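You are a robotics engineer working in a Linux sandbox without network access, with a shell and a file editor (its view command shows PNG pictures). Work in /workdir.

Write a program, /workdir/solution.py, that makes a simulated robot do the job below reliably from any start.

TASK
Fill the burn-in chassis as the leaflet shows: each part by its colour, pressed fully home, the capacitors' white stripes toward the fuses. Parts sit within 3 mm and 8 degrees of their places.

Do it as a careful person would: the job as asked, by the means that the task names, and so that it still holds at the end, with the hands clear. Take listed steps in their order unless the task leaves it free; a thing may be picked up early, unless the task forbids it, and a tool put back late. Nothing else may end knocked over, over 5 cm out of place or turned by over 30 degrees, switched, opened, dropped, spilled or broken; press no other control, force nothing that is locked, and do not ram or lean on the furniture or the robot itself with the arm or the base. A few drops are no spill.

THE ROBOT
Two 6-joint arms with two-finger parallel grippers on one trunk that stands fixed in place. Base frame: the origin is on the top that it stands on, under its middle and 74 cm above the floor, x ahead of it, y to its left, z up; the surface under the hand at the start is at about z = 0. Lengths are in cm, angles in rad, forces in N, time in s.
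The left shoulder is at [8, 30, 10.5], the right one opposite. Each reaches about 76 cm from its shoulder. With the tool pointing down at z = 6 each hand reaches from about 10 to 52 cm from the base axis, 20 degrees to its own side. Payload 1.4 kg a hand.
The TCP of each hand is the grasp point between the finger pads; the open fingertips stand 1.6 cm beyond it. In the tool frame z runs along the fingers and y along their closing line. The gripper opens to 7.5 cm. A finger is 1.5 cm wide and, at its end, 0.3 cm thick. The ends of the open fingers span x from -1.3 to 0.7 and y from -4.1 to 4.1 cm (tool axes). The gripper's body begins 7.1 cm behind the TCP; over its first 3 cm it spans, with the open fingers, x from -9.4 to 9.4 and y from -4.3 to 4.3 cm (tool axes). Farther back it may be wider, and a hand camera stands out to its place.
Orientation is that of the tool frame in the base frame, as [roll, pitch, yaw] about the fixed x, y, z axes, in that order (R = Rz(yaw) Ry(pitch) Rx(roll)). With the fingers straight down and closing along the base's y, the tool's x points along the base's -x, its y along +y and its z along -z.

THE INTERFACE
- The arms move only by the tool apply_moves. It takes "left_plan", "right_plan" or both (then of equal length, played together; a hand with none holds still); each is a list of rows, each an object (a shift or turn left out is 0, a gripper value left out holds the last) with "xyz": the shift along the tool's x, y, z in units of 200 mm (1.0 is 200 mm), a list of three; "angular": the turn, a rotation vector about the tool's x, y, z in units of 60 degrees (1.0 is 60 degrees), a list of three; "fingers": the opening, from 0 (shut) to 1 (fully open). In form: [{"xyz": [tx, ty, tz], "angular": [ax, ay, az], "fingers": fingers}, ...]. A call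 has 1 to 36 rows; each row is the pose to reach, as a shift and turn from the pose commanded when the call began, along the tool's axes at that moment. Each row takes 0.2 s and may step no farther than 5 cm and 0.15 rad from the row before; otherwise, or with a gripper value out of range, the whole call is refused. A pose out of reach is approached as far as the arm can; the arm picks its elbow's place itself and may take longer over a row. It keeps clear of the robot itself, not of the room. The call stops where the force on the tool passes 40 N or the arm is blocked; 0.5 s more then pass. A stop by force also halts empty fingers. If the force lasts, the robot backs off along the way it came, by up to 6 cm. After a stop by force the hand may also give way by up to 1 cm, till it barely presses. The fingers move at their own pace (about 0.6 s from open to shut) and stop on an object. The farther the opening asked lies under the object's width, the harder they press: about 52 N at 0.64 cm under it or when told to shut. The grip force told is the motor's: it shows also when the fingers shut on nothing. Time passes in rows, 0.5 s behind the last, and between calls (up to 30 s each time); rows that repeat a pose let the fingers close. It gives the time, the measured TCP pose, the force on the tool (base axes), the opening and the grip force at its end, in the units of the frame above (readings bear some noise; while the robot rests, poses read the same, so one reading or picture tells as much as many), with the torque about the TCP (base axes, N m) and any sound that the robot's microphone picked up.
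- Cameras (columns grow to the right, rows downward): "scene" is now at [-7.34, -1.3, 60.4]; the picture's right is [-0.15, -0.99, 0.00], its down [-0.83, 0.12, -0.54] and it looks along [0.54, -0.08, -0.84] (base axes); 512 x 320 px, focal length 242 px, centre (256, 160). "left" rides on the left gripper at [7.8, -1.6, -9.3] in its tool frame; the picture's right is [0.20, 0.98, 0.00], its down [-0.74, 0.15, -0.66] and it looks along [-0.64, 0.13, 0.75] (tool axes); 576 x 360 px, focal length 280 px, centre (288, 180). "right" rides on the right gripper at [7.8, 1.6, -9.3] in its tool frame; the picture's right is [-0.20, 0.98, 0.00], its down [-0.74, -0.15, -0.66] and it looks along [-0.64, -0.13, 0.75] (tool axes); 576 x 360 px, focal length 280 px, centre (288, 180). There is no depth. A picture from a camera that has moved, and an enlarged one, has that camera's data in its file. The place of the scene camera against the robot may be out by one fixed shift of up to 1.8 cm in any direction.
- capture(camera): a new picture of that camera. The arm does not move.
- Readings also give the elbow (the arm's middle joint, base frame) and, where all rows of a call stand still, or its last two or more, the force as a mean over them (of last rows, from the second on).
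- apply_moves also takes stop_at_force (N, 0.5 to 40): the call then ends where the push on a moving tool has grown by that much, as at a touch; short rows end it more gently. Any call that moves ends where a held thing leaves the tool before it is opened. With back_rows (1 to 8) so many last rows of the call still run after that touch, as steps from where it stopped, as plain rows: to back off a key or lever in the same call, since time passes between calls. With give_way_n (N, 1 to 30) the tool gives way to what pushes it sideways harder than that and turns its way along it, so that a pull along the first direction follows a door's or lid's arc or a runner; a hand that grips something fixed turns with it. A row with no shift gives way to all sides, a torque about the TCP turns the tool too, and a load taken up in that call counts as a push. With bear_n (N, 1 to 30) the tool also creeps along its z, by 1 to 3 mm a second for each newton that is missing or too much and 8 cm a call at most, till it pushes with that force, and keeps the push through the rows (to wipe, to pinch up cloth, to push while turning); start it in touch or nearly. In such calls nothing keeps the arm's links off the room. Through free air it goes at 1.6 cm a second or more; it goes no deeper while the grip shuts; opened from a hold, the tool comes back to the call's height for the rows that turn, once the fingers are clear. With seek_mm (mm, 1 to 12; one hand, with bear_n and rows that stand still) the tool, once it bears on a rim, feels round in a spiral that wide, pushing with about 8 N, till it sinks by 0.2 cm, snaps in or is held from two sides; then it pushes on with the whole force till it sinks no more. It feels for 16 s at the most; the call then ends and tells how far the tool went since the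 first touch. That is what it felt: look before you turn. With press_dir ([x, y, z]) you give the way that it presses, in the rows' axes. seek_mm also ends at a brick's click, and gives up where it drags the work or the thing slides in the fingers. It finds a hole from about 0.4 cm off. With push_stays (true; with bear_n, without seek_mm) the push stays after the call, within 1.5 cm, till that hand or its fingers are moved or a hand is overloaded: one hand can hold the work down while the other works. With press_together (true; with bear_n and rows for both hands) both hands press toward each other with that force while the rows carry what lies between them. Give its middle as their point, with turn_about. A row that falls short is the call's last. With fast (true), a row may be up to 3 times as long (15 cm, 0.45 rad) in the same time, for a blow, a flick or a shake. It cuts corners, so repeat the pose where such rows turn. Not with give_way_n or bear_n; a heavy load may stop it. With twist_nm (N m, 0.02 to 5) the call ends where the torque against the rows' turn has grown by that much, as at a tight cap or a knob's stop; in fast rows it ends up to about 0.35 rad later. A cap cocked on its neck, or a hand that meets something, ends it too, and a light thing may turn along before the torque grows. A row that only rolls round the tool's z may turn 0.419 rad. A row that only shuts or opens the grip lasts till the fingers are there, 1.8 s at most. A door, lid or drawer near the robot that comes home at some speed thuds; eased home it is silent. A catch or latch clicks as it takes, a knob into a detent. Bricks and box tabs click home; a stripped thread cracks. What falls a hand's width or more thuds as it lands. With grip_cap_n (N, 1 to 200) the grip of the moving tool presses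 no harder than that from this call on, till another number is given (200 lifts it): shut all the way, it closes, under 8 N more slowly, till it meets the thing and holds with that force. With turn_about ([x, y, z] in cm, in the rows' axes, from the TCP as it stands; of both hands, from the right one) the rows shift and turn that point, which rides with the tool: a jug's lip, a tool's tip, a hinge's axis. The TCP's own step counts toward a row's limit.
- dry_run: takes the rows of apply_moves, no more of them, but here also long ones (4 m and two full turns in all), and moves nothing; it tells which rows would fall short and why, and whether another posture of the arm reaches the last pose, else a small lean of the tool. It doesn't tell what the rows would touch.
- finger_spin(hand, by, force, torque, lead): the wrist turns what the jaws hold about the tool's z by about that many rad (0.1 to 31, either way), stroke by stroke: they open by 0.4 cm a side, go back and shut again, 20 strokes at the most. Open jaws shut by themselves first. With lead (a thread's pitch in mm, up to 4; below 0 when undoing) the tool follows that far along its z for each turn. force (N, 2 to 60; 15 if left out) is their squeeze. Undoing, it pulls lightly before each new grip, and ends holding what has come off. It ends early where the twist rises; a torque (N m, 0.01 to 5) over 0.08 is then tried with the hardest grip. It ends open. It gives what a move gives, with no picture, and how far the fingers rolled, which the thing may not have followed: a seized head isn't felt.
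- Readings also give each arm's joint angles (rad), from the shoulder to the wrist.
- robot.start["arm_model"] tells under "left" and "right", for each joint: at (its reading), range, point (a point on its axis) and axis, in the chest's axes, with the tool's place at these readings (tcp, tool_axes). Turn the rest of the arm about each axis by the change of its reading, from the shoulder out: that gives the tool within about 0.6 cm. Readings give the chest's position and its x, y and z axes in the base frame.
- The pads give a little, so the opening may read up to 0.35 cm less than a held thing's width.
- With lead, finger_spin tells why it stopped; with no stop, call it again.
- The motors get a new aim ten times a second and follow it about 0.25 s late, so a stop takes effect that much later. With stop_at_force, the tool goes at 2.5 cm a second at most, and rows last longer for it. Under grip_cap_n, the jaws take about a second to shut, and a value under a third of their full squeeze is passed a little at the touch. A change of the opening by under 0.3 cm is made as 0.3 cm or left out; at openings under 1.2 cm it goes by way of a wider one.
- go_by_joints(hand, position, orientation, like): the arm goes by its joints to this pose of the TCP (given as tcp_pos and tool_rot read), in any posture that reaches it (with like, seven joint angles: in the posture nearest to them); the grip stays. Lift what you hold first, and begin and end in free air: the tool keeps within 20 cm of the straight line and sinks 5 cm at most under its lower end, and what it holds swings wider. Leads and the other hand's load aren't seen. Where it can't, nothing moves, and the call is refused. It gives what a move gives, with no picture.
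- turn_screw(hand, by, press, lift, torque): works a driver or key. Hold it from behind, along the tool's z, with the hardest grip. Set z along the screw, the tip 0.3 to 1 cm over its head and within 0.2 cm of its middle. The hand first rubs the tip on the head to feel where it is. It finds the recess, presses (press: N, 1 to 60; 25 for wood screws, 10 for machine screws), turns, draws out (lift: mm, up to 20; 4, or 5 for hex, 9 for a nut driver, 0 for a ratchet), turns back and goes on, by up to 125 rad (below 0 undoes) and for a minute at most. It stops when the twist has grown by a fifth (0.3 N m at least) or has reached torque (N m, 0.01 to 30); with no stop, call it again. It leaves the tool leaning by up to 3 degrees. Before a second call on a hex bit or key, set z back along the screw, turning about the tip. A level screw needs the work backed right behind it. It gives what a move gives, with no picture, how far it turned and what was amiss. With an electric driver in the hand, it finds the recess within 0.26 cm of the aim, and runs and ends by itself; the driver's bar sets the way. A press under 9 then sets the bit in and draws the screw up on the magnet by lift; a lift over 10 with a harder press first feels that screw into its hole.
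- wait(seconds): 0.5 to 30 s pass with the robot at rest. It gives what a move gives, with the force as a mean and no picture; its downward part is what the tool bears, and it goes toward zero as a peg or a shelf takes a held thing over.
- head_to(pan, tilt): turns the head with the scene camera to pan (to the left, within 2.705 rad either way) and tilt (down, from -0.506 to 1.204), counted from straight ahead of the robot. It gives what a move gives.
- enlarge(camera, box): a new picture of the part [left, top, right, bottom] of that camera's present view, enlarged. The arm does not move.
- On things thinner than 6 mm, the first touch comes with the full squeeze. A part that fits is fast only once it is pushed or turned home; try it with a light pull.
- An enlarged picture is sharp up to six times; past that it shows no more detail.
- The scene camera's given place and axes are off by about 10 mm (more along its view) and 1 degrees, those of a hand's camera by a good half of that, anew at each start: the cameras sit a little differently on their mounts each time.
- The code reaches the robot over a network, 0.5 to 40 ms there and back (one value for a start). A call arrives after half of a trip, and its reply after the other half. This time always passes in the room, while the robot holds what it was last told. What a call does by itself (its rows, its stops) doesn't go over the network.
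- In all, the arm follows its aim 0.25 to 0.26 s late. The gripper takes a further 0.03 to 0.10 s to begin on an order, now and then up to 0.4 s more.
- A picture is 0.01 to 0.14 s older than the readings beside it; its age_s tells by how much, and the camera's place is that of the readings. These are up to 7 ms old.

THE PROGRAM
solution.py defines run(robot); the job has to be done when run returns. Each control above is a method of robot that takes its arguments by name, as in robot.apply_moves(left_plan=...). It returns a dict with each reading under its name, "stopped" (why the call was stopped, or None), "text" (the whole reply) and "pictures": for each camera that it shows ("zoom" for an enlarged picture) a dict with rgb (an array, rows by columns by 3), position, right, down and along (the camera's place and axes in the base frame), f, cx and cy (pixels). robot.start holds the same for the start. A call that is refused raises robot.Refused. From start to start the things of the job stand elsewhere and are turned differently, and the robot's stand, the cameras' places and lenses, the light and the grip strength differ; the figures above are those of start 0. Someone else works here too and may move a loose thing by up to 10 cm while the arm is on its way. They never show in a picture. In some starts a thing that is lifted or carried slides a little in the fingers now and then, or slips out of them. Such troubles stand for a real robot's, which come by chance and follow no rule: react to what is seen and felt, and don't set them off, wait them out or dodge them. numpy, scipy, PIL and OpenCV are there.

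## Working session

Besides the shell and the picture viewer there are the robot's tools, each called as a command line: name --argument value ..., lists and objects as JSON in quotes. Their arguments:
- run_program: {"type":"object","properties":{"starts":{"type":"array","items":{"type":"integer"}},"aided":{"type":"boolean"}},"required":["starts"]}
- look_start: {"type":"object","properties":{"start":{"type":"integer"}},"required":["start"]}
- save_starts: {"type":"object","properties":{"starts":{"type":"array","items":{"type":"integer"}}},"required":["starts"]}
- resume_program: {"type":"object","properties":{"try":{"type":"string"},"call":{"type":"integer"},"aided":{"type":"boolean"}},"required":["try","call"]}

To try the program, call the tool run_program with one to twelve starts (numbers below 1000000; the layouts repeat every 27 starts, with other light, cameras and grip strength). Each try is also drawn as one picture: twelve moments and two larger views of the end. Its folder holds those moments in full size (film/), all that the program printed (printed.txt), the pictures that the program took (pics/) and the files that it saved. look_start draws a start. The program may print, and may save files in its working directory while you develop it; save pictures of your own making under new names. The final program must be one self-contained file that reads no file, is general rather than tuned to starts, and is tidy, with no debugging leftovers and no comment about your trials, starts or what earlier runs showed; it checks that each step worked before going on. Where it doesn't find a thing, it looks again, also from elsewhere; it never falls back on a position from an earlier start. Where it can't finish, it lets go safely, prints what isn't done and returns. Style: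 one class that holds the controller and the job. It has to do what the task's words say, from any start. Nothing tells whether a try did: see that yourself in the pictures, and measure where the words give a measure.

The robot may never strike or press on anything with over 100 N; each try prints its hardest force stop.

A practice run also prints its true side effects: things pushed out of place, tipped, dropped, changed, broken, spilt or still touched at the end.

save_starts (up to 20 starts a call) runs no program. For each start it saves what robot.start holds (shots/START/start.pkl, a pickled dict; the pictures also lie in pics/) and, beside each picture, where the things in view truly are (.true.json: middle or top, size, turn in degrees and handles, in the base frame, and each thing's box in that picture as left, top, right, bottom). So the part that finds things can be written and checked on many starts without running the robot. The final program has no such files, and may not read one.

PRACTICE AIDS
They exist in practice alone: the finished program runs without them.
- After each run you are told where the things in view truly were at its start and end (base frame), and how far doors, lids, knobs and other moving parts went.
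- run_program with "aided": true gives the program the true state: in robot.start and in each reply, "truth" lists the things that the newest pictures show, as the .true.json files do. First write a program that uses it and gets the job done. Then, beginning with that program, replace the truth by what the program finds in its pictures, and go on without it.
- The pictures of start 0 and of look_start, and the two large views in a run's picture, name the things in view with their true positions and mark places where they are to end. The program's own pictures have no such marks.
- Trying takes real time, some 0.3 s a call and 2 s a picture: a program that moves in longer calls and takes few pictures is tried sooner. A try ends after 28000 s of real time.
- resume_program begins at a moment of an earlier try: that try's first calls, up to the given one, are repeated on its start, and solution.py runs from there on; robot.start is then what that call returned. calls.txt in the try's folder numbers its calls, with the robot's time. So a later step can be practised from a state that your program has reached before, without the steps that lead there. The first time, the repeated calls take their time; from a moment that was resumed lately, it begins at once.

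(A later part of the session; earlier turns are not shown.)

```bash
cd /workdir && cat src/00_head.py src/10_geom.py src/20_models.py src/25_hand.py
```

```text
"""Fill the burn-in chassis as its leaflet shows.

Each part is found with the head and hand cameras, picked up however it lies, passed from
hand to hand until it is held pins down, lined up over its socket by eye and pressed home.

Lengths are in cm. The world frame lies on the table under the middle of the chassis, with x
from the fuses to the capacitors. A part's frame lies in the middle of its body, with z along
its pins and, on a capacitor, x toward the stripe.
"""
from itertools import product
from types import SimpleNamespace as Record

import cv2
import numpy as np
from scipy.optimize import least_squares
from scipy.spatial import ConvexHull
from scipy.spatial.transform import Rotation


# ---------------------------------------------------------------- geometry

EX, EY, EZ = np.eye(3)
DOWN = np.diag([-1.0, 1.0, -1.0])
HALF_TURN = np.diag([-1.0, -1.0, 1.0, 1.0])


def length(v):
    return np.linalg.norm(v, axis=-1)


def unit(v):
    return v / np.maximum(length(v), 1e-9)[..., None]


def ramp(x, low, high):
    return np.clip((x - low) / (high - low), 0, 1)


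def turn(vector):
    """Rotation matrices of rotation vectors."""
    vector = np.array(vector, float)
    return Rotation.from_rotvec(vector.reshape(-1, 3)).as_matrix().reshape(vector.shape + (3,))


def about(axis, angle):
    return turn(np.asarray(angle, float)[..., None] * axis)


def rotvec(matrix):
    return Rotation.from_matrix(matrix.reshape(-1, 3, 3)).as_rotvec().reshape(matrix.shape[:-1])


def rigid(rotation=np.eye(3), at=(0, 0, 0)):
    """Poses from rotations and positions."""
    at = np.asarray(at, float)
    pose = np.zeros(np.broadcast_shapes(rotation.shape[:-2], at.shape[:-1]) + (4, 4))
    pose[..., :3, :3], pose[..., :3, 3], pose[..., 3, 3] = rotation, at, 1
    return pose


def shift(vector):
    return rigid(at=vector)


def invert(pose):
    back = pose[..., :3, :3].swapaxes(-1, -2)
    return rigid(back, -(back @ pose[..., :3, 3:])[..., 0])


def carry(pose, points):
    """The points (n, 3) as each of the poses carries them."""
    return np.asarray(points) @ pose[..., :3, :3].swapaxes(-1, -2) + pose[..., None, :3, 3]


def nudge(pose, step):
    """The pose shifted by step[:3] and turned about its own origin by step[3:]."""
    step = np.asarray(step, float)
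    return rigid(turn(step[..., 3:]) @ pose[..., :3, :3], pose[..., :3, 3] + step[..., :3])


def gap(start, end):
    """The step that nudges one pose to the other."""
    spin = rotvec(end[..., :3, :3] @ start[..., :3, :3].swapaxes(-1, -2))
    return np.concatenate([end[..., :3, 3] - start[..., :3, 3], spin], -1)


def levelled(pose):
    """The pose set flat on the table."""
    return rigid(about(EZ, np.arctan2(pose[1, 0], pose[0, 0])), pose[:3, 3] * (1, 1, 0))


def grid(*axes):
    return np.stack(np.meshgrid(*axes, indexing="ij"), -1).reshape(-1, len(axes)).astype(float)


def corners(centre, half):
    return np.asarray(centre) + grid(*[(-h, h) for h in half])


def drum(radius, levels, sides=12, centre=(0, 0)):
    """Corner points of an upright cylinder."""
    angle, z = grid(np.arange(sides) * 2 * np.pi / sides, levels).T
    return np.c_[centre[0] + radius * np.cos(angle), centre[1] + radius * np.sin(angle), z]


def solid(points):
    """The convex body spanned by the points: its corners and its face planes."""
    planes = np.unique(ConvexHull(points).equations.round(4) + 0.0, axis=0)
    return Record(points=np.asarray(points, float), planes=planes)


def moved(body, pose):
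    return Record(points=carry(pose, body.points), planes=body.planes @ invert(pose))


def distance(bodies, points, limit=3.0):
    """How far each point is outside the nearest body, up to the limit; negative inside."""
    flat = np.ascontiguousarray(points.reshape(-1, 3).T, np.float32)
    nearest = np.full(flat.shape[1], limit, np.float32)
    for body in bodies:
        near = np.ones(len(nearest), bool)
        for axis, low, high in zip(flat, body.points.min(0), body.points.max(0)):
            near &= (axis > np.float32(low - limit)) & (axis < np.float32(high + limit))
        index = np.flatnonzero(near)
        planes = body.planes.astype(np.float32)
        outside = (planes[:, :3] @ flat.take(index, 1) + planes[:, 3:]).max(0)
        nearest[index] = np.minimum(nearest[index], outside)
    return nearest.reshape(points.shape[:-1])


def pierce(body, origin, rays):
    """How many ray lengths from the origin each ray enters the body; infinite if it misses."""
    height = body.planes[:, :3] @ origin + body.planes[:, 3]
    rate = body.planes[:, :3] @ rays.T + 1e-12
    cross = -height[:, None] / rate
    enter = np.where(rate < 0, cross, 0).max(0)
    leave = np.where(rate > 0, cross, np.inf).min(0)
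    return np.where(enter < leave, enter, np.inf)


# ---------------------------------------------------------------- arm kinematics

JOINTS = [0, 1, 3, 4, 5, 6]


def make_chain(model, chest):
    """An arm's kinematics. Its joints count from the posture of the model, wrist squared."""
    axes = unit(np.array(model["axis"])[JOINTS]) @ chest[:3, :3].T
    signs = np.sign(np.sum(axes * [EZ, EY, EY, EY, -EX, -EZ], 1))
    limits = (np.array(model["range"]) - np.array(model["at"])[:, None])[JOINTS]
    limits = np.sort(limits * signs[:, None], 1)
    tool = Rotation.from_matrix(np.array(model["tool_axes"]).T).as_matrix()
    chain = Record(axes=axes * signs[:, None], tool=chest @ rigid(tool, model["tcp"]),
                   points=carry(chest, np.array(model["point"])[JOINTS]))
    square = np.arcsin(chain.axes[5] @ chain.axes[1]) * np.eye(6)[4]
    chain.tool, chain.points, chain.axes = forward(chain, square)
    chain.low, chain.high = limits.T - square
    points, axes = chain.points, chain.axes
    chain.wrist = points[5] + axes[5] * ((points[4] - points[5]) @ axes[5])
    return chain


def forward(chain, q):
    """The tool's pose, and a point and the axis of each joint, at these joint angles."""
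    pose, points, axes = rigid(at=np.zeros(q.shape[:-1] + (3,))), [], []
    for i, (point, axis) in enumerate(zip(chain.points, chain.axes)):
        points.append(pose[..., :3, :3] @ point + pose[..., :3, 3])
        axes.append(pose[..., :3, :3] @ axis)
        spin = about(axis, q[..., i])
        pose = pose @ rigid(spin, point - spin @ point)
    return pose @ chain.tool, np.stack(points, -2), np.stack(axes, -2)


def inverse(chain, pose):
    """The joint angles for tool poses, and whether the arm is long enough for them."""
    points, axes = chain.points, chain.axes
    side, out = axes[1], np.cross(axes[1], axes[0])
    motion = pose @ invert(chain.tool)
    wrist = motion[..., :3, :3] @ chain.wrist + motion[..., :3, 3] - points[0]
    radius = np.maximum(np.hypot(wrist @ out, wrist @ side), 1.0)
    offset = (chain.wrist - points[0]) @ side
    swing = np.arctan2(wrist @ side, wrist @ out) - np.arcsin(offset / radius)
    basis = np.array([axes[4], axes[1], axes[5]])
    rest = basis @ about(axes[0], -swing) @ motion[..., :3, :3] @ basis.T
    pitch = np.arctan2(rest[..., 0, 2], rest[..., 2, 2])
    yaw = -np.arcsin(np.clip(rest[..., 1, 2], -1, 1))
    roll = np.arctan2(rest[..., 1, 0], rest[..., 1, 1])
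    shoulder, elbow, bend, end = (np.r_[points[1:4], [chain.wrist]] - points[0]) @ (out + 1j * axes[0])
    goal = radius + 1j * (wrist @ axes[0]) - (end - bend) * np.exp(-1j * pitch) - shoulder
    upper, fore = elbow - shoulder, bend - elbow
    cosine = (abs(goal) ** 2 - abs(upper) ** 2 - abs(fore) ** 2) / (2 * abs(upper * fore))
    fold = np.arccos(np.clip(cosine, -1, 1)) + np.angle(fore / upper)
    lift = -np.angle(goal / (upper + fore * np.exp(-1j * fold)))
    flex = (pitch - lift - fold + np.pi) % (2 * np.pi) - np.pi
    return np.stack([swing, lift, fold, flex, yaw, roll], -1), abs(cosine) < 1


def jacobian(chain, q, point):
    """How a point that rides with the tool shifts, and how the tool turns, with each joint."""
    _, points, axes = forward(chain, q)
    return np.r_[np.cross(axes, point - points).T, axes.T]


# ---------------------------------------------------------------- the kit

SOCKET_TOP = 4.2
PANEL_TOP = 3.65
BOARD_TOP = 0.8
STRIPE = 0.48  # half the angle that a capacitor's stripe spans
DISC = 0.87  # radius of the bare metal on a capacitor's top

# half: half sizes of the body; label: those of the print on its top; pin: the length of its pins;
# pins: x, y and half sizes of each of them.
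KINDS = {
    "capacitor": Record(half=(1.24, 1.24, 1.97), bevel=0.15, pin=0.86, socket=(1.6, 1.6),
                        pins=[(x, 0, 0.08, 0.08) for x in (-0.5, 0.5)]),
    "relay": Record(half=(1.3, 1.4, 1.5), bevel=0.17, label=(0.6, 0.65), pin=1.1, socket=(1.7, 1.8),
                    pins=[(x, 0, 0.04, 0.26) for x in (-0.75, 0.75)]
                    + [(0, y, 0.26, 0.04) for y in (-0.8, 0.8)]),
    "link": Record(half=(0.6, 1.55, 1.29), bevel=0.33, label=(0.075, 0.95), pin=1.6, socket=(1.6, 1.9),
                   pins=[(0, y, 0.16, 0.16) for y in (-0.95, 0.95)]),
    "fuse": Record(half=(0.44, 1.45, 1.12), bevel=0.1, label=(0.25, 0.45), pin=1.16, socket=(1.6, 1.9),
                   pins=[(0, y, 0.04, 0.36) for y in (-0.8, 0.8)]),
}
COLOURS = {"relay": ("orange",), "link": ("red",), "capacitor": ("blue", "brown"), "fuse": ("blue", "yellow")}
# The parts that a patch of each colour may belong to.
LOOKALIKES = {"blue": [("capacitor", "blue"), ("fuse", "blue")], "red": [("link", "red")],
              "orange": [("capacitor", "brown"), ("relay", "orange")], "yellow": [("fuse", "yellow")]}
FLANGE = Record(centre=(0, 0, -0.93), half=(0.53, 1.54, 0.19))  # the rim on a fuse's top

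# The sockets, in the order of the leaflet's steps.
SOCKETS = {
    "C1": ("capacitor", 5.3, 10.8), "C2": ("capacitor", 5.3, 5.4),
    "C3": ("capacitor", 5.3, 0.0), "C4": ("capacitor", 5.3, -5.4),
    "K1": ("relay", -0.1, 8.1), "K2": ("relay", -0.1, 2.7), "K3": ("relay", -0.1, -2.7),
    "J1": ("link", 5.3, -10.8), "J2": ("link", -0.1, -10.8),
    "F1": ("fuse", -5.3, 10.8), "F2": ("fuse", -5.3, 5.4),
    "F3": ("fuse", -5.3, 0.0), "F4": ("fuse", -5.3, -5.4),
}
SOCKET_SPOTS = np.array([(x, y, SOCKET_TOP) for _, x, y in SOCKETS.values()])
HOLE_PLAY = 0.1  # how far a hole is wider than its pin on each side
CHASSIS_HALF = (8.7, 14.2)
HOLDERS = [(9.1, 19), (9.1, 25), (9.1, -19), (9.1, -25), (1.1, 19), (1.1, 25.5), (1.1, -19), (1.1, -25.5),
           (-6.9, 19), (-6.9, 25.5), (-6.9, -19), (-6.9, -25.5), (-12.4, 19)]

BOARD = Record(centre=(-1, 0), half=(16, 36))  # the kit board under the chassis and the holders
WORK_AREA = Record(centre=(-3, 0), half=(31, 52))  # where loose parts are looked for
TOUR = grid((8, -6, -20), (22, -22, 36, -36, 0), [1])  # where the hands' cameras look for them

# The green panel in the leaflet's view from above: its corners as places on the chassis, the
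# heights of its lower and upper edge, its width, and the standing leaflet around its middle.
PANEL_CORNERS = grid((-8.1, 8.1), (-13.5, 13.5))
PANEL_LEVELS = (2.6, 9.9)
PANEL_WIDTH = 12.9
LEAFLET = np.array([(x, y, z) for x, z in ((-3.5, 0), (10.0, 26.6), (16.0, 0)) for y in (-8.5, 33.8)])

TINT, PALE, METAL, PRINT = range(4)  # what a patch of surface looks like


def block(x, y, half, low, high):
    return corners((x, y, (low + high) / 2), (*half, (high - low) / 2))


def rounded(centre, half, bevel):
    """Points on the corners of a box with rounded edges."""
    ball = unit(grid(*[(0, 0.45, 1)] * 3)[1:]) * bevel + np.subtract(half, bevel)
    return np.concatenate([centre + ball * signs for signs in corners((0, 0, 0), (1, 1, 1))])


def spread(half, step):
    """The middles of equal pieces, about a step long, of the range from -half to half."""
    count = max(1, round(2 * half / step))
    return ((np.arange(count) + 0.5) / count * 2 - 1) * half


def box_skin(centre, half, step, look):
    """Patches on a box, as rows of position, normal, area and look."""
    faces = []
    for axis, sign in product(range(3), (-1, 1)):
        points = grid(*[[sign * h] if i == axis else spread(h, step) for i, h in enumerate(half)])
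        area = 4 * np.prod(half) / half[axis] / len(points)
        faces.append(np.c_[points + centre, np.tile([*np.eye(3)[axis] * sign, area, look], (len(points), 1))])
    return np.concatenate(faces)


def on_stripe(points, margin=0.0):
    return (abs(np.arctan2(points[:, 1], points[:, 0])) < STRIPE + margin) & (points[:, 2] < 1.35)


def part_skin(name, step):
    """Patches on a part's body, label and pins; the small ones count for more than their area."""
    kind = KINDS[name]
    skin = box_skin((0, 0, 0), kind.half, step, TINT)
    if name == "capacitor":
        radius, _, half = kind.half
        ends = skin[(skin[:, 5] != 0) & (length(skin[:, :2]) < radius)]
        ends[(ends[:, 2] < 0) & (length(ends[:, :2]) < DISC), 7] = PALE
        angle, z = grid(spread(np.pi, step / radius), spread(half, step)).T
        out = np.c_[np.cos(angle), np.sin(angle)]
        area = np.full(len(z), 4 * np.pi * radius * half / len(z))
        skin = np.r_[ends, np.c_[out * radius, z, out, 0 * z, area, 0 * z]]
        skin[on_stripe(skin), 7] = PALE
        label = skin[:0]
    else:
        label = box_skin((0, 0, 0), (*kind.label, kind.half[2]), step * 0.8, PRINT)
        label = label[label[:, 5] < 0]
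        label[:, 6] = 0.09 * skin[:, 6].sum() / len(label)
    pins = [box_skin((x, y, kind.half[2] + kind.pin / 2), (hx, hy, kind.pin / 2), step * 0.8, METAL)
            for x, y, hx, hy in kind.pins]
    pins = np.concatenate(pins)
    pins[:, 6] *= np.clip(0.25 * skin[:, 6].sum() / pins[:, 6].sum(), 1, 5)
    return np.r_[skin, label, pins]


def ring_marks(centre, radius, normal, count):
    """The edge of a round mark, as rows of position, direction into the mark and normal."""
    out = drum(1, [0], count)
    return np.c_[centre + out * radius, -out, np.tile(normal, (count, 1))]


def oblong_marks(centre, half, normal, step):
    """The edge of an oblong mark, in the same form."""
    rim = box_skin(centre, (*half, 1e-3), step, 0)
    rim = rim[rim[:, 5] == 0]
    return np.c_[rim[:, :3], -rim[:, 3:6], np.tile(normal, (len(rim), 1))]


def look_alike_turns(name):
    """The turns that leave a part's outline nearly the same; the first is no turn."""
    if name == "capacitor":
        spins = about(EY, [[0], [np.pi]]) @ about(EZ, np.arange(24) * np.pi / 12)
    else:
        spins, half = Rotation.create_group("O").as_matrix().round(), KINDS[name].half
        spins = spins[abs(abs(spins) @ half - half).max(1) < 0.4]
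        spins = spins[np.argsort(-np.trace(spins, 0, 1, 2))]
    return rigid(spins.reshape(-1, 3, 3))


def part_shape(name):
    """What the cameras and the planner know of a kind of part."""
    kind = KINDS[name]
    radius, _, half = kind.half
    pieces, marks = [rounded((0, 0, 0), kind.half, kind.bevel)], np.zeros((0, 9))
    body = corners((0, 0, 0), kind.half)
    if name == "fuse":
        pieces.append(rounded(FLANGE.centre, FLANGE.half, kind.bevel))
    if name == "capacitor":
        body = drum(radius, (-half, half))
        pieces = [np.concatenate([
            drum(radius - kind.bevel * (1 - np.cos(a)), np.array([-1, 1]) * (half - kind.bevel * (1 - np.sin(a))), 48)
            for a in np.linspace(0, np.pi / 2, 4)])]
        marks = ring_marks(-half * EZ, DISC, -EZ, 36)
        marks = marks[~on_stripe(marks, 0.2)]
        for sign, z in product((-1, 1), np.linspace(-1.6, 1.0, 20)):
            out, along, _ = about(EZ, sign * STRIPE).T
            marks = np.r_[marks, [[*out * radius + z * EZ, *-sign * along, *out]]]
        for sign, r in product((-1, 1), np.linspace(DISC + 0.1, radius - 0.1, 4)):
            out, along, _ = about(EZ, sign * STRIPE).T
            marks = np.r_[marks, [[*out * r - half * EZ, *-sign * along, *-EZ]]]
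    if name == "link":
        marks = oblong_marks(-half * EZ, kind.label, -EZ, 0.1)
    pins = np.concatenate([block(x, y, (hx, hy), half, half + kind.pin) for x, y, hx, hy in kind.pins])
    skin = part_skin(name, 1.1)
    skin = skin[skin[:, 7] <= PALE]
    return Record(name=name, turns=look_alike_turns(name), half=np.array(kind.half), pieces=pieces, marks=marks, body=solid(body),
                  pins=solid(pins), coarse=part_skin(name, 0.42), fine=part_skin(name, 0.14),
                  probes=np.r_[body, skin[:, :3]], area=skin[:, 6].sum() / 4,
                  thin=2 * max(kind.pins[0][2:]) + 0.35, gloss=0.9 if name == "capacitor" else 0.6,
                  tips=np.array([(x, y, half + kind.pin) for x, y, _, _ in kind.pins]))


def chassis_shape():
    """The white sockets with their holes, on the green panel."""
    pieces, marks = [], []
    xy = grid(spread(CHASSIS_HALF[0] - 0.3, 0.9), spread(CHASSIS_HALF[1] - 0.3, 0.9))
    white = np.zeros(len(xy), bool)
    for name, x, y in SOCKETS.values():
        kind = KINDS[name]
        pieces.append(block(x, y, kind.socket, PANEL_TOP, SOCKET_TOP))
        white |= (abs(xy - (x, y)) < kind.socket).all(1)
        for px, py, hx, hy in kind.pins:
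            centre = np.array([x + px, y + py, SOCKET_TOP])
            if hx == hy:
                marks.append(ring_marks(centre, hx + HOLE_PLAY, EZ, 10))
            else:
                marks.append(oblong_marks(centre, (hx + HOLE_PLAY, hy + HOLE_PLAY), EZ, 0.25))
    skin = np.c_[xy, np.where(white, SOCKET_TOP, PANEL_TOP), np.tile([*EZ, 0.8], (len(xy), 1)),
                 np.where(white, PALE, TINT)]
    return Record(name="chassis", pieces=pieces, marks=np.concatenate(marks), coarse=skin, gloss=0)


def home_pose(socket):
    """The pose on the chassis of a part that is fully home in the socket."""
    name, x, y = SOCKETS[socket]
    return rigid(DOWN, (x, y, SOCKET_TOP + KINDS[name].half[2]))


def chassis_bodies():
    blocks = [block(x, y, KINDS[name].socket, 0, SOCKET_TOP) for name, x, y in SOCKETS.values()]
    return [solid(points) for points in blocks + [block(0, 0, CHASSIS_HALF, 0, PANEL_TOP)]]


SHAPES = {name: part_shape(name) for name in KINDS}
CHASSIS = chassis_shape()
CHASSIS_BODIES = chassis_bodies()
GROUND = [solid(block(0, 0, (90, 90), -5, 0)), solid(block(*BOARD.centre, BOARD.half, -1, BOARD_TOP))]
HOLDER_BODIES = [solid(block(x, y, (1.9, 1.6) if (x, y) == HOLDERS[2] else (1.6, 1.9), 0, 2.6)) for x, y in HOLDERS]


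# ---------------------------------------------------------------- the gripper, in its tool frame

TIP = 1.6  # how far the fingertips stand beyond the TCP
# Cross sections of a finger: z, least and greatest x, and thickness.
FINGER = np.array([(TIP, -0.55, 0.65, 0.3), (-0.7, -2.6, 0.7, 0.7), (-4.9, -7.3, 0.7, 2.3), (-6.5, -10.0, 0.7, 2.3)])
APEX = np.array([0.7, 0, TIP])  # the corner of the shut fingertips that the hand's camera sees
PALM = Record(centre=(-4.4, 0, -8.0), half=(5.2, 4.4, 2.1))
MOTOR = Record(centre=(-4.4, 0, -15.5), half=(3.2, 3.2, 5.5))
# The points at which a gripper stands out farthest.
OUTPOSTS = np.r_[grid((-9.6, 0.8), (-4.4, 4.4), (-5.5, -10)), grid([10], (-3.6, 3.6), (-7.4, -11.8)),
                 grid((-7.6, -1.2), (-3.2, 3.2), [-21]), grid([0], (-3, 3), [TIP])]


def camera_blocks(side):
    return [Record(centre=(8.0, 1.4 * side, -9.6), half=(2.0, 2.2, 2.2)),
            Record(centre=(3.0, 0.7 * side, -10.6), half=(3.5, 2.2, 1.2))]


def finger_bodies(width, opened=0.0):
    """The fingers at this opening, with the room that they take in opening further."""
    sections = [np.array([(x, y, z) for x in (low, high) for y in (width / 2, width / 2 + thick + opened)])
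                for z, low, high, thick in FINGER]
    return [solid(np.r_[a, b] * (1, sign, 1)) for a, b in zip(sections, sections[1:]) for sign in (-1, 1)]


def hand_bodies(width, sides, opened=0.0):
    """The gripper as convex bodies, with a camera on each of the given sides."""
    blocks = [PALM, MOTOR] + [piece for side in sides for piece in camera_blocks(side)]
    return finger_bodies(width, opened) + [solid(corners(b.centre, b.half)) for b in blocks]


def finger_points(width, opened=0.0):
    """Points all over the fingers, closest together at their tips."""
    points = []
    for z in TIP - np.array([0, 0.4, 0.8, 1.2, 1.7, 2.3, 3.0, 3.8, 4.7, 5.6, 6.5]):
        low, high, thick = (np.interp(-z, -FINGER[:, 0], FINGER[:, i]) for i in (1, 2, 3))
        across = np.linspace(low, high, 3 if z > 0.5 else 5)
        points.append(grid(across, (width / 2, width / 2 + thick + opened), [z]))
    points = np.concatenate(points)
    return np.r_[points, points * (1, -1, 1)]


def bulk_points(sides):
    """Points on the rest of the gripper."""
    blocks = [PALM, MOTOR] + [piece for side in sides for piece in camera_blocks(side)]
    points = []
    for piece in blocks:
        cells = grid(*[np.linspace(-1, 1, 2 + int(h / 1.6)) for h in piece.half])
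        points.append(piece.centre + cells[abs(cells).max(1) == 1] * piece.half)
    return np.concatenate(points)


# ---------------------------------------------------------------- the robot, in its base frame

LAG = np.array([6, 6, 16, 13, 12, 12]) / 1000  # how far friction keeps each joint behind its aim
PLAY = np.array([3.7, 1.4, 0.6, 1.8, 2.0, 4.0]) / 1000  # how far each link trails its motor
SCATTER = np.array([1.3, 2.8, 4.5, 2.5, 2.0, 4.0]) / 1000  # how far a small move of a joint may miss
STIFFNESS = np.array([80, 80, 80, 40, 10, 10]) * 100.0  # N cm a radian
# How far the stand, and each arm's joints, base and tool, may be from where they are told to be.
ERROR_SIZES = np.r_[1.5, 1.5, 0.2, 0.003, 0.003, 0.02,
                    np.tile(np.repeat([0.03, 0.03, 0.4, 0.015, 0.15, 0.01], 3), 2)]
SHOULDER = np.eye(6)[1]
LIMB = 4.5  # radius of the arm's links
OPEN = 7.5
TRUNK = solid(block(-2, 0, (6, 5), 0, 65))
AISLE = solid(block(30, 66, (40, 19), -10, 80))  # kept free beside the table's left edge
MEETING_ZONE = ((16, -8, 9), (30, 8, 18))  # where a part is passed from hand to hand
PARKING = {"left": rigid(about(EY, -0.35) @ DOWN, (30, 32, 20)),
           "right": rigid(about(EZ, -1.3) @ about(EY, -0.2) @ DOWN, (13, -54, 18))}


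def friction_lag(chain, q):
    """How far each joint stays behind its aim; the shoulder's friction grows with its load."""
    _, points, axes = forward(chain, q)
    elbow, wrist = (points[2:4] - points[1]) @ np.cross(axes[1], axes[0])
    return LAG + SHOULDER * 0.137e-3 * abs(1.2 * elbow + 2.5 * wrist + 6)


def own_room(chain, q):
    """How far the gripper stays from the foot and the upper arm of its own arm."""
    pose, points, _ = forward(chain, q)
    hand = carry(pose, OUTPOSTS)
    foot, shoulder, elbow = (points[..., None, i, :] for i in range(3))
    room = []
    for start, end in ((foot - 6 * EZ, foot + 4 * EZ), (shoulder, elbow)):
        along = np.sum((hand - start) * (end - start), -1) / length(end - start) ** 2
        room.append(length(hand - start - along.clip(0, 1)[..., None] * (end - start)).min(-1))
    return np.minimum(*room) - 6.5


def limb_points(chain, q):
    """Points along the middle of the upper arm, the forearm and the wrist, five on each."""
    points = forward(chain, q)[1][..., 1:5, :]
    along = np.linspace(0, 1, 5)[:, None]
    return points[..., :-1, None, :] * (1 - along) + points[..., 1:, None, :] * along


def limb_body(line):
    ball = unit(np.r_[np.eye(3), -np.eye(3), corners((0, 0, 0), (1, 1, 1))]) * LIMB * 1.1
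    return solid(np.r_[line[0] + ball, line[-1] + ball])
```

```bash
cd /workdir && cat src/30_vision.py src/35_find.py
```

```text
# ---------------------------------------------------------------- vision

# Hue, its range to either side, and least saturation, once the picture is white balanced.
HUES = {"red": (0, 10, 0.33), "orange": (23, 10, 0.27), "brown": (19, 11, 0.2),
        "yellow": (50, 9, 0.42), "blue": (220, 22, 0.33), "green": (150, 35, 0.17)}
DARK_PRINT = ("orange", "yellow")  # parts of other colours bear a white print
BOARD_COLOUR = np.array([0.9, 1.0, 1.07])
FAR = 999.0


def camera_pose(picture):
    axes = np.array([picture["right"], picture["down"], picture["along"]]).T
    return rigid(Rotation.from_matrix(axes).as_matrix(), picture["position"])


def make_view(picture, pose, gains):
    """A white balanced picture with its camera's pose."""
    rgb = cv2.GaussianBlur((picture["rgb"] * gains / 255).astype(np.float32), (0, 0), 0.8)
    return Record(rgb=rgb, hsv=cv2.cvtColor(rgb, cv2.COLOR_RGB2HSV), pose=pose, f=picture["f"],
                  centre=np.array([picture["cx"], picture["cy"]]) - 0.5,
                  size=np.array(rgb.shape[1::-1]), depth=np.full(rgb.shape[:2], FAR, np.float32))


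def project(view, points):
    """The pixels and depths of points."""
    local = (points - view.pose[:3, 3]) @ view.pose[:3, :3]
    depth = np.maximum(local[..., 2], 0.5)
    return view.centre + view.f * local[..., :2] / depth[..., None], depth


def rays(view, pixels):
    """The rays through pixels, each one unit of depth long."""
    flat = (pixels - view.centre) / view.f
    return np.concatenate([flat, np.ones_like(flat[..., :1])], -1) @ view.pose[:3, :3].T


def on_level(view, pixels, z):
    """Where the rays through pixels meet a level plane."""
    ray = rays(view, pixels)
    return view.pose[:3, 3] + ray * (z - view.pose[2, 3]) / np.minimum(ray[..., 2:], -1e-3)


def in_frame(view, pixels, margin=0):
    return ((pixels >= margin) & (pixels <= view.size - 1 - margin)).all(-1)


def lookup(image, pixels):
    """The image's values at the pixels, given as rows by columns by 2."""
    return cv2.remap(image, pixels.astype(np.float32), None, cv2.INTER_LINEAR, borderMode=cv2.BORDER_REPLICATE)


def depth_map(view, bodies):
    """How far off the nearest of the bodies is at each pixel."""
    depth = np.full(view.size[::-1] // 2, FAR, np.float32)
    for body in bodies:
        pixels, depths = project(view, body.points)
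        low, high = np.zeros(2, int), view.size // 2
        if depths.min() > 0.5:
            low, high = np.clip([pixels.min(0) / 2 - 1, pixels.max(0) / 2 + 2], low, high).astype(int)
        if depths.max() > 0.5 and (high > low).all():
            cells = grid(range(low[1], high[1]), range(low[0], high[0]))[:, ::-1]
            patch = depth[low[1]:high[1], low[0]:high[0]]
            hits = pierce(body, view.pose[:3, 3], rays(view, cells * 2 + 0.5))
            np.minimum(patch, hits.reshape(patch.shape), out=patch)
    return cv2.resize(depth, tuple(view.size), interpolation=cv2.INTER_NEAREST)


def mask_off(view, bodies):
    """The view with what lies behind the bodies marked as hidden."""
    return Record(**{**vars(view), "depth": depth_map(view, bodies)})


def reframed(view, frame):
    """The view with its camera's pose given in another frame."""
    return Record(**{**vars(view), "pose": invert(frame) @ view.pose})


def tint(view, colour):
    """How surely each pixel has the colour, from 0 to 1."""
    hue, saturation, value = cv2.split(view.hsv)
    if colour == "white":
        return ramp(saturation, 0.3, 0.12) * ramp(value, 0.2, 0.6)
    middle, width, least = HUES[colour]
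    sure = ramp(abs((hue - middle + 180) % 360 - 180), width + 3, width - 3)
    sure *= ramp(saturation, least - 0.06, least + 0.06) * ramp(saturation * value, 0.02, 0.05)
    vivid = np.maximum(ramp(saturation, 0.53, 0.63) * ramp(value, 0.3, 0.48), ramp(value, 0.6, 0.72))
    return sure * {"orange": 0.75 + 0.25 * vivid, "brown": 1 - vivid}.get(colour, 1)


def morph(image, operation, size):
    return cv2.morphologyEx(image, operation, np.ones([int(size / 2) * 2 + 3] * 2, np.uint8))


def evidence(view, shape, colour, scale):
    """How much each pixel speaks for each look of a patch, at so many pixels to the cm."""
    _, saturation, value = cv2.split(view.hsv)
    own, whiteness, level = tint(view, colour), value * (1 - saturation), value + 0.05
    grey = ramp(saturation, 0.13, 0.07) * ramp(value, 0.28, 0.4)
    against = 1 - 0.5 * np.maximum(ramp(saturation, 0.4, 0.55), ramp(value, 0.3, 0.2))
    glint = ramp(morph(whiteness, cv2.MORPH_TOPHAT, shape.thin * scale) / level, 0.1, 0.3)
    notch = morph(own, cv2.MORPH_BLACKHAT, shape.thin * scale)
    strokes = morph(*(value, cv2.MORPH_BLACKHAT) if colour in DARK_PRINT else (whiteness, cv2.MORPH_TOPHAT), scale / 4)
    return np.stack([own - against * (1 - own),
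                     0.4 * grey + 0.4 * ramp(saturation, 0.26, 0.1) - 0.2 - own,
                     0.9 * glint + notch - 0.55 - 1.1 * (1 - own) * ramp(saturation, 0.25, 0.45),
                     morph(ramp(strokes / level, 0.06, 0.2), cv2.MORPH_DILATE, scale / 5) - 0.5])


def agreement(view, maps, shape, skin, poses):
    """For each pose, the evidence summed over the pixels that the shape would cover."""
    local = (invert(view.pose) @ poses).astype(np.float32)
    patches = skin.T.astype(np.float32)
    x, y, z = (local[:, :3, :3] @ patches[:3] + local[:, :3, 3:]).swapaxes(0, 1)
    z = np.maximum(z, 0.5)
    u, v = x / z * np.float32(view.f) + np.float32(view.centre[0]), y / z * np.float32(view.f) + np.float32(view.centre[1])
    eye = invert(local)[:, :3, 3].astype(np.float32)
    facing = eye @ patches[3:6] - (patches[:3] * patches[3:6]).sum(0)
    pins = skin[:, 7] == METAL
    if pins.any():
        way = eye[:, :, None] - patches[:3, pins] + 1e-6
        ends = (np.array([-1, 1])[:, None, None, None] * shape.half[:, None] - patches[:3, pins]) / way
        facing[:, pins] *= np.maximum(ends.min(0).max(1), 0) > ends.max(0).min(1)
    width, height = view.size
    inside = (u > 0) & (u < width - 1) & (v > 0) & (v < height - 1)
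    index = np.where(inside, (v + 0.5).astype(np.int32) * width + (u + 0.5).astype(np.int32), 0)
    seen = inside & (facing > 0) & (z < view.depth.take(index) + 0.25)
    votes = maps.take(index + skin[:, 7].astype(np.int32) * width * height)
    mirror = ramp(facing / np.sqrt(x * x + y * y + z * z), 0.65, 0.3) * (skin[:, 7] == TINT)
    votes += mirror * (0.1 - votes.clip(max=0.1)) * shape.gloss  # a slanting surface mirrors other colours
    return (votes * seen * facing * patches[6] / (z * z * z)).sum(1) * view.f ** 2


def climb(score, poses, scatter, keep, rng, rounds=12):
    """Improve the best of the poses by ever smaller random steps; the best come first."""
    values = np.concatenate([score(batch) for batch in np.array_split(poses, len(poses) // 400 + 1)])
    best = np.argsort(-values)[:keep]
    poses, values = poses[best], values[best]
    for size in np.geomspace(1, 0.15, rounds):
        steps = rng.normal(size=(len(poses), 12, 6)) * scatter * size * (rng.random((len(poses), 12, 6)) < 0.6)
        trials = nudge(poses[:, None], steps)
        results = score(trials.reshape(-1, 4, 4)).reshape(len(poses), -1)
        better = results.max(1) > values
        poses[better] = trials[better, results.argmax(1)[better]]
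        values = np.maximum(values, results.max(1))
    return poses[np.argsort(-values)]


def outline(view, shape, pose):
    """Points on the border of the shape's tinted area, and its outward normals in the picture."""
    points, normals = [], []
    covered = np.zeros(view.depth.shape, np.uint8)
    for piece in shape.pieces:
        piece = carry(pose, piece)
        pixels, depth = project(view, piece)
        if depth.min() < 2 or not in_frame(view, pixels, -20).any():
            continue
        ring = cv2.convexHull(pixels.astype(np.float32), returnPoints=False)[:, 0]
        cv2.fillConvexPoly(covered, pixels[ring].round().astype(np.int32), 1)
        ring = np.r_[ring, ring[0]]
        sides = np.diff(pixels[ring], axis=0)
        arc = np.r_[0, np.cumsum(length(sides))]
        stops = np.arange(1, arc[-1], 4.0)
        points.append(np.stack([np.interp(stops, arc, piece[ring, i]) for i in range(3)], 1))
        normals.append(unit(sides[np.searchsorted(arc, stops) - 1]) @ [[0, -1], [1, 0]])
    if not points:
        return np.zeros((0, 3)), np.zeros((0, 2))
    points, normals = np.concatenate(points), np.concatenate(normals)
    keep = lookup(covered, (project(view, points)[0] + 2 * normals)[None])[0] == 0
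    if shape.name == "capacitor":
        keep &= ~on_stripe(carry(invert(pose), points), 0.3)
    elif shape.name == "chassis":
        keep &= carry(invert(pose), points)[:, 2] > SOCKET_TOP - 0.02  # the shaded sides have no clear edge
    else:  # a face that is seen nearly edge on mirrors what lies behind it
        sight = unit(view.pose[:3, 3] - points)
        out = normals @ view.pose[:3, :2].T
        out = unit(out - sight * np.sum(out * sight, 1, keepdims=True)) @ pose[:3, :3]
        facing = np.sum(np.sign(out) * (abs(out) > 0.96) * (sight @ pose[:3, :3]), 1)
        keep &= (facing < 0.015) | (facing > 0.2)
    spots = carry(pose, shape.marks[:, :3])
    across, up = shape.marks[:, 3:6] @ pose[:3, :3].T, shape.marks[:, 6:] @ pose[:3, :3].T
    along = project(view, spots + 0.01 * np.cross(up, across))[0] - project(view, spots)[0]
    sight = view.pose[:3, 3] - spots
    facing = np.sum(sight * up, 1) > length(sight) * np.maximum(0.3, 9 * length(sight) / view.f)
    return np.r_[points[keep], spots[facing]], np.r_[normals[keep], unit(along[facing]) @ [[0, 1], [-1, 0]]]


def edges(view, shape, pose, inner, reach):
    """Match the outline to the picture's edges, within the reach in cm.

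    Gives how each point's pixel moves along its normal as the pose is nudged, how far off its
    edge is, and how clear that is.
    """
    points, normals = outline(view, shape, pose)
    pixels, depth = project(view, points)
    keep = in_frame(view, pixels, 5)
    if keep.any():
        for offset in (-3, 0, 4):
            keep &= depth < lookup(view.depth, (pixels + offset * normals).round()[None])[0] + 0.3
    if not keep.any():
        return np.zeros((0, 6)), np.zeros(0), np.zeros(0)
    points, normals, pixels, depth = points[keep], normals[keep], pixels[keep], depth[keep]
    span = np.maximum(reach * view.f / depth, 2)[:, None]
    steps = np.arange(-int(span.max()) - 3, int(span.max()) + 4)
    lines = pixels[:, None] + steps[:, None] * normals[:, None]
    sideways = normals[:, None, ::-1] * [1.2, -1.2]
    colours = sum(lookup(view.rgb, lines + side * sideways) for side in (-1, 0, 1)) / 3
    slope = length(colours[:, 3:-1] - colours[:, 1:-3])
    member = lookup(inner, lines)
    drop = np.clip(member[:, :-6] - member[:, 6:], 0.33 * shape.gloss, 1)
    before, here, after = slope[:, :-2], slope[:, 1:-1], slope[:, 2:]
    steps = steps[3:-3]
    merit = np.sqrt(here) * drop * (here >= before) * (here > after) * ramp(abs(steps), span * 2, 0)
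    best = np.arange(len(points)), (merit * (abs(steps) <= span)).argmax(1)
    peak = 0.5 * (after - before)[best] / np.maximum((2 * here - before - after)[best], 1e-6)
    clarity = ramp(drop[best], 0.15, 0.6) * ramp(here[best], 0.01, 0.08) * (merit[best] > 0)
    slant = np.sum(normals * (pixels - view.centre), 1) / view.f
    pull = (np.c_[normals, -slant] * (view.f / depth)[:, None]) @ view.pose[:3, :3].T
    return np.c_[pull, np.cross(points - pose[:3, 3], pull)], steps[best[1]] + np.clip(peak, -1, 1), clarity


def refine(views, shape, colour, pose, slack, reaches=(0.35, 0.25, 0.15, 0.08, 0.05), prior=None, shifts=None):
    """Fit the shape's outline to the views, near the prior pose by the slack of each step.

    Views after the first may be off by a shift of their own. Gives the pose, these shifts,
    how many outline points match an edge, and their share of the visible ones.
    """
    prior = pose if prior is None else prior
    inner = [tint(view, colour) for view in views]
    shifts = np.zeros((len(views), 3)) if shifts is None else shifts
    stiffness = 1 / np.r_[slack, np.full(3 * len(views) - 3, 0.1)] ** 2
    for reach in reaches:
        rows, misses, weights = [], [], []
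        for i, view in enumerate(views):
            pulls, miss, clarity = edges(view, shape, shift(shifts[i]) @ pose, inner[i], reach)
            rows.append(np.concatenate([pulls] + [pulls[:, :3] * (i == k) for k in range(1, len(views))], 1))
            misses.append(miss)
            weights.append(clarity)
        rows, misses, weights = map(np.concatenate, (rows, misses, weights))
        scale = np.maximum(length(rows[:, :3]) * reach / 3, 0.9)
        drift = np.r_[gap(prior, pose), shifts[1:].ravel()]
        step = np.zeros(len(drift))
        for _ in range(5):
            trust = weights / (1 + ((misses - rows @ step) / scale) ** 2) ** 1.5 * 0.5
            belief = stiffness / (1 + stiffness * (drift + step) ** 2 / 9)
            information = rows.T * trust @ rows + np.diag(belief)
            step = np.linalg.solve(information, rows.T * trust @ misses - belief * drift)
        pose = nudge(pose, step[:6])
        shifts[1:] += step[6:].reshape(-1, 3)
    matched = np.sum((abs(misses - rows @ step) < 1.5) & (weights > 0.2))
    return Record(pose=pose, shifts=shifts, matched=matched, share=matched / max(len(misses), 1))


def fit_chassis(view, rng, doubt):
    """A fit that gives the camera's pose by the chassis, or None; the view's may be off by the doubt."""
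    pose, reaches = np.eye(4), (0.3, 0.2, 0.12, 0.08, 0.05)
    slack = doubt * np.array([1, 1, 0.6, 0.02, 0.02, 0.025])
    if doubt > 0.4:
        maps = 2 * np.stack([tint(view, "green"), tint(view, "white")]) - 1
        seeds = nudge(pose, rng.normal(size=(int(1200 * doubt), 6)) * slack)
        pose = climb(lambda poses: agreement(view, maps, CHASSIS, CHASSIS.coarse, poses),
                     seeds, slack / 3, 8, rng)[0]
        reaches = (0.9, 0.7, 0.5) + reaches
    fit = refine([view], CHASSIS, "white", pose, slack, reaches)
    fit.camera = invert(fit.pose) @ view.pose
    return fit if fit.matched > 50 and fit.share > 0.45 else None


def board_colours(view):
    """The colours, with green as 1, of the kit board in a located and masked view."""
    pixels, depth = project(view, grid(spread(15, 1.5) - 1, spread(35, 1.5), [BOARD_TOP]))
    seen = in_frame(view, pixels, 2) & (depth < lookup(view.depth, pixels[None])[0] + 0.3)
    colours = lookup(view.rgb, pixels[None])[0]
    colours = colours[seen & (colours.min(1) > 0.25) & (colours.max(1) < 0.97)]
    return colours / colours[:, 1:2]


def clearance(shape, poses, bodies):
    return distance(bodies, carry(poses, shape.probes), 1.5).min(-1)


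def plausibility(shape, poses, bodies):
    """How well loose parts in these poses would rest among the bodies; 0 is best."""
    points = carry(poses, np.r_[shape.probes, shape.tips])
    room = distance(bodies, points, 1.5)
    sunk = np.maximum(-room[:, :len(shape.probes)].min(1) - 0.15, -points[..., 2].min(1) - 0.15)
    spans = (points - poses[:, None, :3, 3]) @ drum(1, [0], 8).T - 4 * np.maximum(room - 0.15, 0)[..., None]
    toppling = -spans.max(1).min(1)
    upright = abs(poses[:, 2, :3])
    lean = np.sqrt(np.maximum(1 - upright.max(1) ** 2, 0))
    if shape.name == "capacitor":
        lean = np.minimum(upright[:, 2], length(upright[:, :2]))
    return -0.6 * np.maximum(sunk, 0) - 0.12 * toppling.clip(0, 3) - 0.04 * ramp(lean, 0.05, 0.25)


def witness(view, shape, colour, pose):
    """What a view has to say on a part near this pose."""
    scale = view.f / project(view, pose[:3, 3])[1]
    return Record(view=view, shape=shape, area=shape.area * scale ** 2, maps=evidence(view, shape, colour, scale))


def rate(seen, poses, fine=False):
    """How well each of the poses agrees with a witness; about 1 for a clear match."""
    return agreement(seen.view, seen.maps, seen.shape, seen.shape.fine if fine else seen.shape.coarse, poses) / seen.area


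def resting_poses(view, shape, pixel, bodies, rng):
    """Poses in which a part that shows at the pixel could rest on the bodies."""
    faces = np.r_[about(EY, np.arange(4) * np.pi / 2), about(EX, [-np.pi / 2, np.pi / 2])]
    rolls = about(EZ, np.arange(0, 6.2, np.pi / 4) if shape.name == "capacitor" else np.zeros(1))
    flat = about(EZ, np.arange(0, 6.2, np.pi / 12))[:, None, None] @ faces[:, None] @ rolls
    spins = np.r_[flat.reshape(-1, 3, 3), Rotation.random(900, random_state=rng).as_matrix()]
    spots = np.array([on_level(view, pixel, z) for z in np.arange(0.5, 7.5, 0.4)])
    free = distance(bodies, spots) > 0.2
    poses = rigid(spins[:, None], spots[free][:10] if free.any() else spots[-1:])
    fits = clearance(shape, poses, bodies) > -0.25
    poses = poses[np.arange(len(poses)), np.where(fits.any(1), fits.argmax(1), -1)]
    return nudge(poses, rng.normal(size=(len(poses), 6)) * [0.35, 0.35, 0, 0, 0, 0])


def distinct(shape, poses, count):
    """The first few of the poses that differ in more than the part's symmetry."""
    chosen = []
    for pose in poses:
        if all(apart(shape, pose, other) > 0.45 for other in chosen) and len(chosen) < count:
            chosen.append(pose)
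    return chosen


def apart(shape, first, second):
    """How far the part's corners are from each other in two poses."""
    twins = [second] if shape.name == "capacitor" else [second, second @ HALF_TURN]
    return min(length(carry(first, shape.body.points) - carry(twin, shape.body.points)).max() for twin in twins)


def vote(seen, pose):
    """How well the witness agrees with each way round that a part with the outline of this pose may be."""
    return rate(seen, pose @ seen.shape.turns, True)


def best_shift(seen, pose):
    """The shift across the line of sight that best lays the pose on a witness."""
    steps = grid(*[np.linspace(-0.8, 0.8, 9)] * 2) @ seen.view.pose[:3, :2].T
    return steps[np.argmax(rate(seen, shift(steps) @ pose) - 0.08 * length(steps))]


def fit_loose(views, shape, colour, seeds, bodies, rng):
    """The pose of a loose part that best explains the views, searched for from the seeds."""
    witnesses = [witness(view, shape, colour, seeds[0]) for view in views]
    scatter = np.array([0.25, 0.25, 0.2, 0.15, 0.15, 0.15])
    guesses = []
    for seen in witnesses:
        def score(poses):
            return rate(seen, poses) + plausibility(shape, poses, bodies)
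        found = distinct(shape, climb(score, seeds, scatter, 30, rng), 4)
        twins = np.concatenate([pose @ shape.turns for pose in found[:2]])
        guesses += found + distinct(shape, climb(score, twins, scatter / 2, 16, rng, 6), 6)
    fits = []
    for guess in distinct(shape, guesses, 20):
        shifts = np.array([best_shift(seen, guess) for seen in witnesses])
        fit = refine(views, shape, colour, shift(shifts[0]) @ guess, [0.15, 0.15, 0.08, 0.06, 0.06, 0.06],
                     shifts=shifts - shifts[0])
        fit.ratings = [rate(seen, shift([offset]) @ fit.pose, True)[0] for seen, offset in zip(witnesses, fit.shifts)]
        fit.score = (fit.ratings[0] + 0.7 * np.maximum(fit.ratings[1:], 0).sum()) / (0.3 + 0.7 * len(views))
        fit.score += 0.15 * fit.share + plausibility(shape, fit.pose[None], bodies)[0] - 0.1 * length(fit.shifts).max()
        fits.append(fit)
    fit = max(fits, key=lambda fit: fit.score)
    fit.votes = sum(vote(seen, shift(offset) @ fit.pose) for seen, offset in zip(witnesses, fit.shifts))
    return fit


def blobs(mask, least):
    """The pixels of each patch of the mask that has at least this area, largest first."""
    _, labels, stats, _ = cv2.connectedComponentsWithStats(mask.astype(np.uint8))
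    areas = stats[1:, cv2.CC_STAT_AREA]
    return [np.argwhere(labels == i + 1)[:, ::-1] * 1.0 for i in np.argsort(-areas) if areas[i] >= least]


def chassis_guesses(view):
    """Poses that the chassis may have, but for a half turn, by the green patches in a view in the base frame."""
    for pixels in blobs(tint(view, "green") > 0.5, 200)[:3]:
        centre, size, angle = cv2.minAreaRect(on_level(view, pixels, PANEL_TOP)[:, :2].astype(np.float32))
        yaw = np.radians(angle + 90 * (size[0] > size[1]))
        if 20 < max(size) < 40:
            yield rigid(about(EZ, yaw), (*centre, 0))


def leaflet_panels(view):
    """The pixels of the corners of green patches behind the chassis, and the sheet's pose by each."""
    for pixels in blobs(tint(view, "green") > 0.5, 4e-3 * view.f ** 2)[:6]:
        ray = rays(view, pixels)
        upright = ray[:, :0:-1] / ray[:, :1]
        quad = pixels[(upright / upright.std(0) @ np.sign(PANEL_CORNERS).T).argmax(0)]
        spots = on_level(view, quad, np.repeat(PANEL_LEVELS, 2)[:, None])
        across = (spots[1] - spots[0] + spots[3] - spots[2]) / 2
        if spots[:, 0].min() > CHASSIS_HALF[0] + 2 and abs(length(across) - PANEL_WIDTH) < 1.5:
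            yaw = np.arctan2(-across[0], across[1])
            yield quad, rigid(about(EZ, yaw), spots.mean(0) * (1, 1, 0))


def read_panel(view, quad):
    """The colour for each socket as a green panel shows it; None if it is not the view from above."""
    mapping = cv2.getPerspectiveTransform(PANEL_CORNERS.astype(np.float32), quad.astype(np.float32))
    patch = grid(spread(1.5, 0.1), spread(1.5, 0.1))
    pixels = {socket: cv2.perspectiveTransform((patch + (x, y))[None], mapping)
              for socket, (_, x, y) in SOCKETS.items()}
    colours = {}
    for name, choices in COLOURS.items():
        places = {socket: pixels[socket] for socket in SOCKETS if SOCKETS[socket][0] == name}
        if len(choices) == 1 and min(lookup(tint(view, choices[0]), at).mean() for at in places.values()) < 0.1:
            return None
        blueness = np.array([lookup(view.rgb, at)[0].mean(0) @ (-1, 0, 1) for at in places.values()])
        if len(choices) == 2 and np.ptp(blueness) < 0.025:
            return None
        for socket, blue in zip(places, blueness > (blueness.min() + blueness.max()) / 2):
            colours[socket] = choices[0 if blue else -1]
    return colours


def fit_mount(views, width, mount):
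    """The hand camera's pose on the tool, by its views of the shut and the open fingers; or None."""
    tips = [(0, APEX), (1, APEX + (width / 2 + 0.16) * EY), (1, APEX - (width / 2 + 0.16) * EY)]
    views = [Record(**{**vars(view), "pose": mount}) for view in views]
    greys = [view.rgb[..., 0] for view in views]
    up = unit(np.diff(project(views[0], np.array([APEX - EY, APEX + EY]))[0], axis=0)[0]) @ [[0, -1], [1, 0]]
    seen = []
    for i, tip in tips:
        dark = (np.percentile(greys[i], 3) + np.median(greys[i][:100])) / 2
        patches = blobs((greys[i] < dark) & (greys[1 - i] > greys[i] * 1.5), 150)
        pixels = np.concatenate([np.zeros((0, 2))] + patches)
        pixels = pixels[length(pixels - project(views[i], tip)[0]) < 80]
        if not len(pixels):
            return None
        seen.append(pixels[pixels @ up > (pixels @ up).max() - 3].mean(0) + up * 1.5)

    def misses(step):
        views[0].pose = views[1].pose = nudge(mount, step)
        pixels = [project(views[i], tip)[0] for i, tip in tips]
        return np.r_[np.ravel(np.subtract(pixels, seen)), step / (0.6, 0.6, 0.6, 0.01, 0.01, 0.01)]

    fit = least_squares(misses, np.zeros(6))
    return nudge(mount, fit.x) if length(fit.fun) < 5 else None


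def part_bodies(part):
    return [moved(part.shape.body, part.pose), moved(part.shape.pins, part.pose)]


def in_work_area(points):
    return (abs(points[..., :2] - WORK_AREA.centre) < WORK_AREA.half).all(-1)


def coloured_spots(view, known):
    """The places and colours of what shows in the work area besides the known bodies, nearest first."""
    covered = cv2.dilate((depth_map(view, known) < FAR).astype(np.uint8), np.ones((7, 7), np.uint8))
    spots = []
    for colour in LOOKALIKES:
        mask = (tint(view, colour) > 0.5) & (covered == 0)
        inward = cv2.distanceTransform(mask.astype(np.uint8), cv2.DIST_L2, 3)
        for pixels in blobs(mask, 8):
            merit = lookup(inward, pixels[None, :30000])[0] - 0.2 * length(pixels[:30000] - pixels.mean(0))
            place = on_level(view, pixels[merit.argmax()], 2.0)
            area = len(pixels) * (project(view, place)[1] / view.f) ** 2
            if in_work_area(place) and 0.6 < area < 60:
                spots.append(Record(place=place, colour=colour))
    return sorted(spots, key=lambda spot: length(spot.place - view.pose[:3, 3]))


def recognise(views, place, colour, bodies, rng, guess=None):
    """The part that best explains a patch of the colour at this place in the first view, or None."""
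    parts = []
    for name, shade in next(kinds for kinds in LOOKALIKES.values() if colour in dict(kinds).values()):
        shape = SHAPES[name]
        seeds = resting_poses(views[0], shape, project(views[0], place)[0], bodies, rng)
        if guess is not None:
            near = nudge(guess, rng.normal(size=(8, 1, 6)) * (0.2, 0.2, 0.1, 0, 0, 0)) @ shape.turns
            seeds = np.r_[near.reshape(-1, 4, 4), seeds]
        fit = fit_loose(views, shape, shade, seeds, bodies, rng)
        if fit.share > 0.3 and fit.ratings[0] * shape.area > 1.2:
            parts.append(Record(shape=shape, colour=shade, pose=fit.pose, votes=fit.votes, merit=fit.score * shape.area))
    return max(parts, key=lambda part: part.merit, default=None)


def tinted_share(view, part, pose):
    """How much of the part's coloured surface shows its colour, if it has this pose; 1 if it is hidden."""
    scale = view.f / project(view, pose[:3, 3])[1]
    skin = part.shape.fine[part.shape.fine[:, 7] == TINT]
    own = tint(view, part.colour)
    votes, area = (agreement(view, image, part.shape, skin, pose[None])[0] for image in (own, np.ones_like(own)))
    return votes / area if area > 1.2 * scale ** 2 else 1.0


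def still_there(view, part):
    """Whether the view leaves it open that the part lies where it was seen."""
    return tinted_share(view, part, part.pose) > 0.35
```

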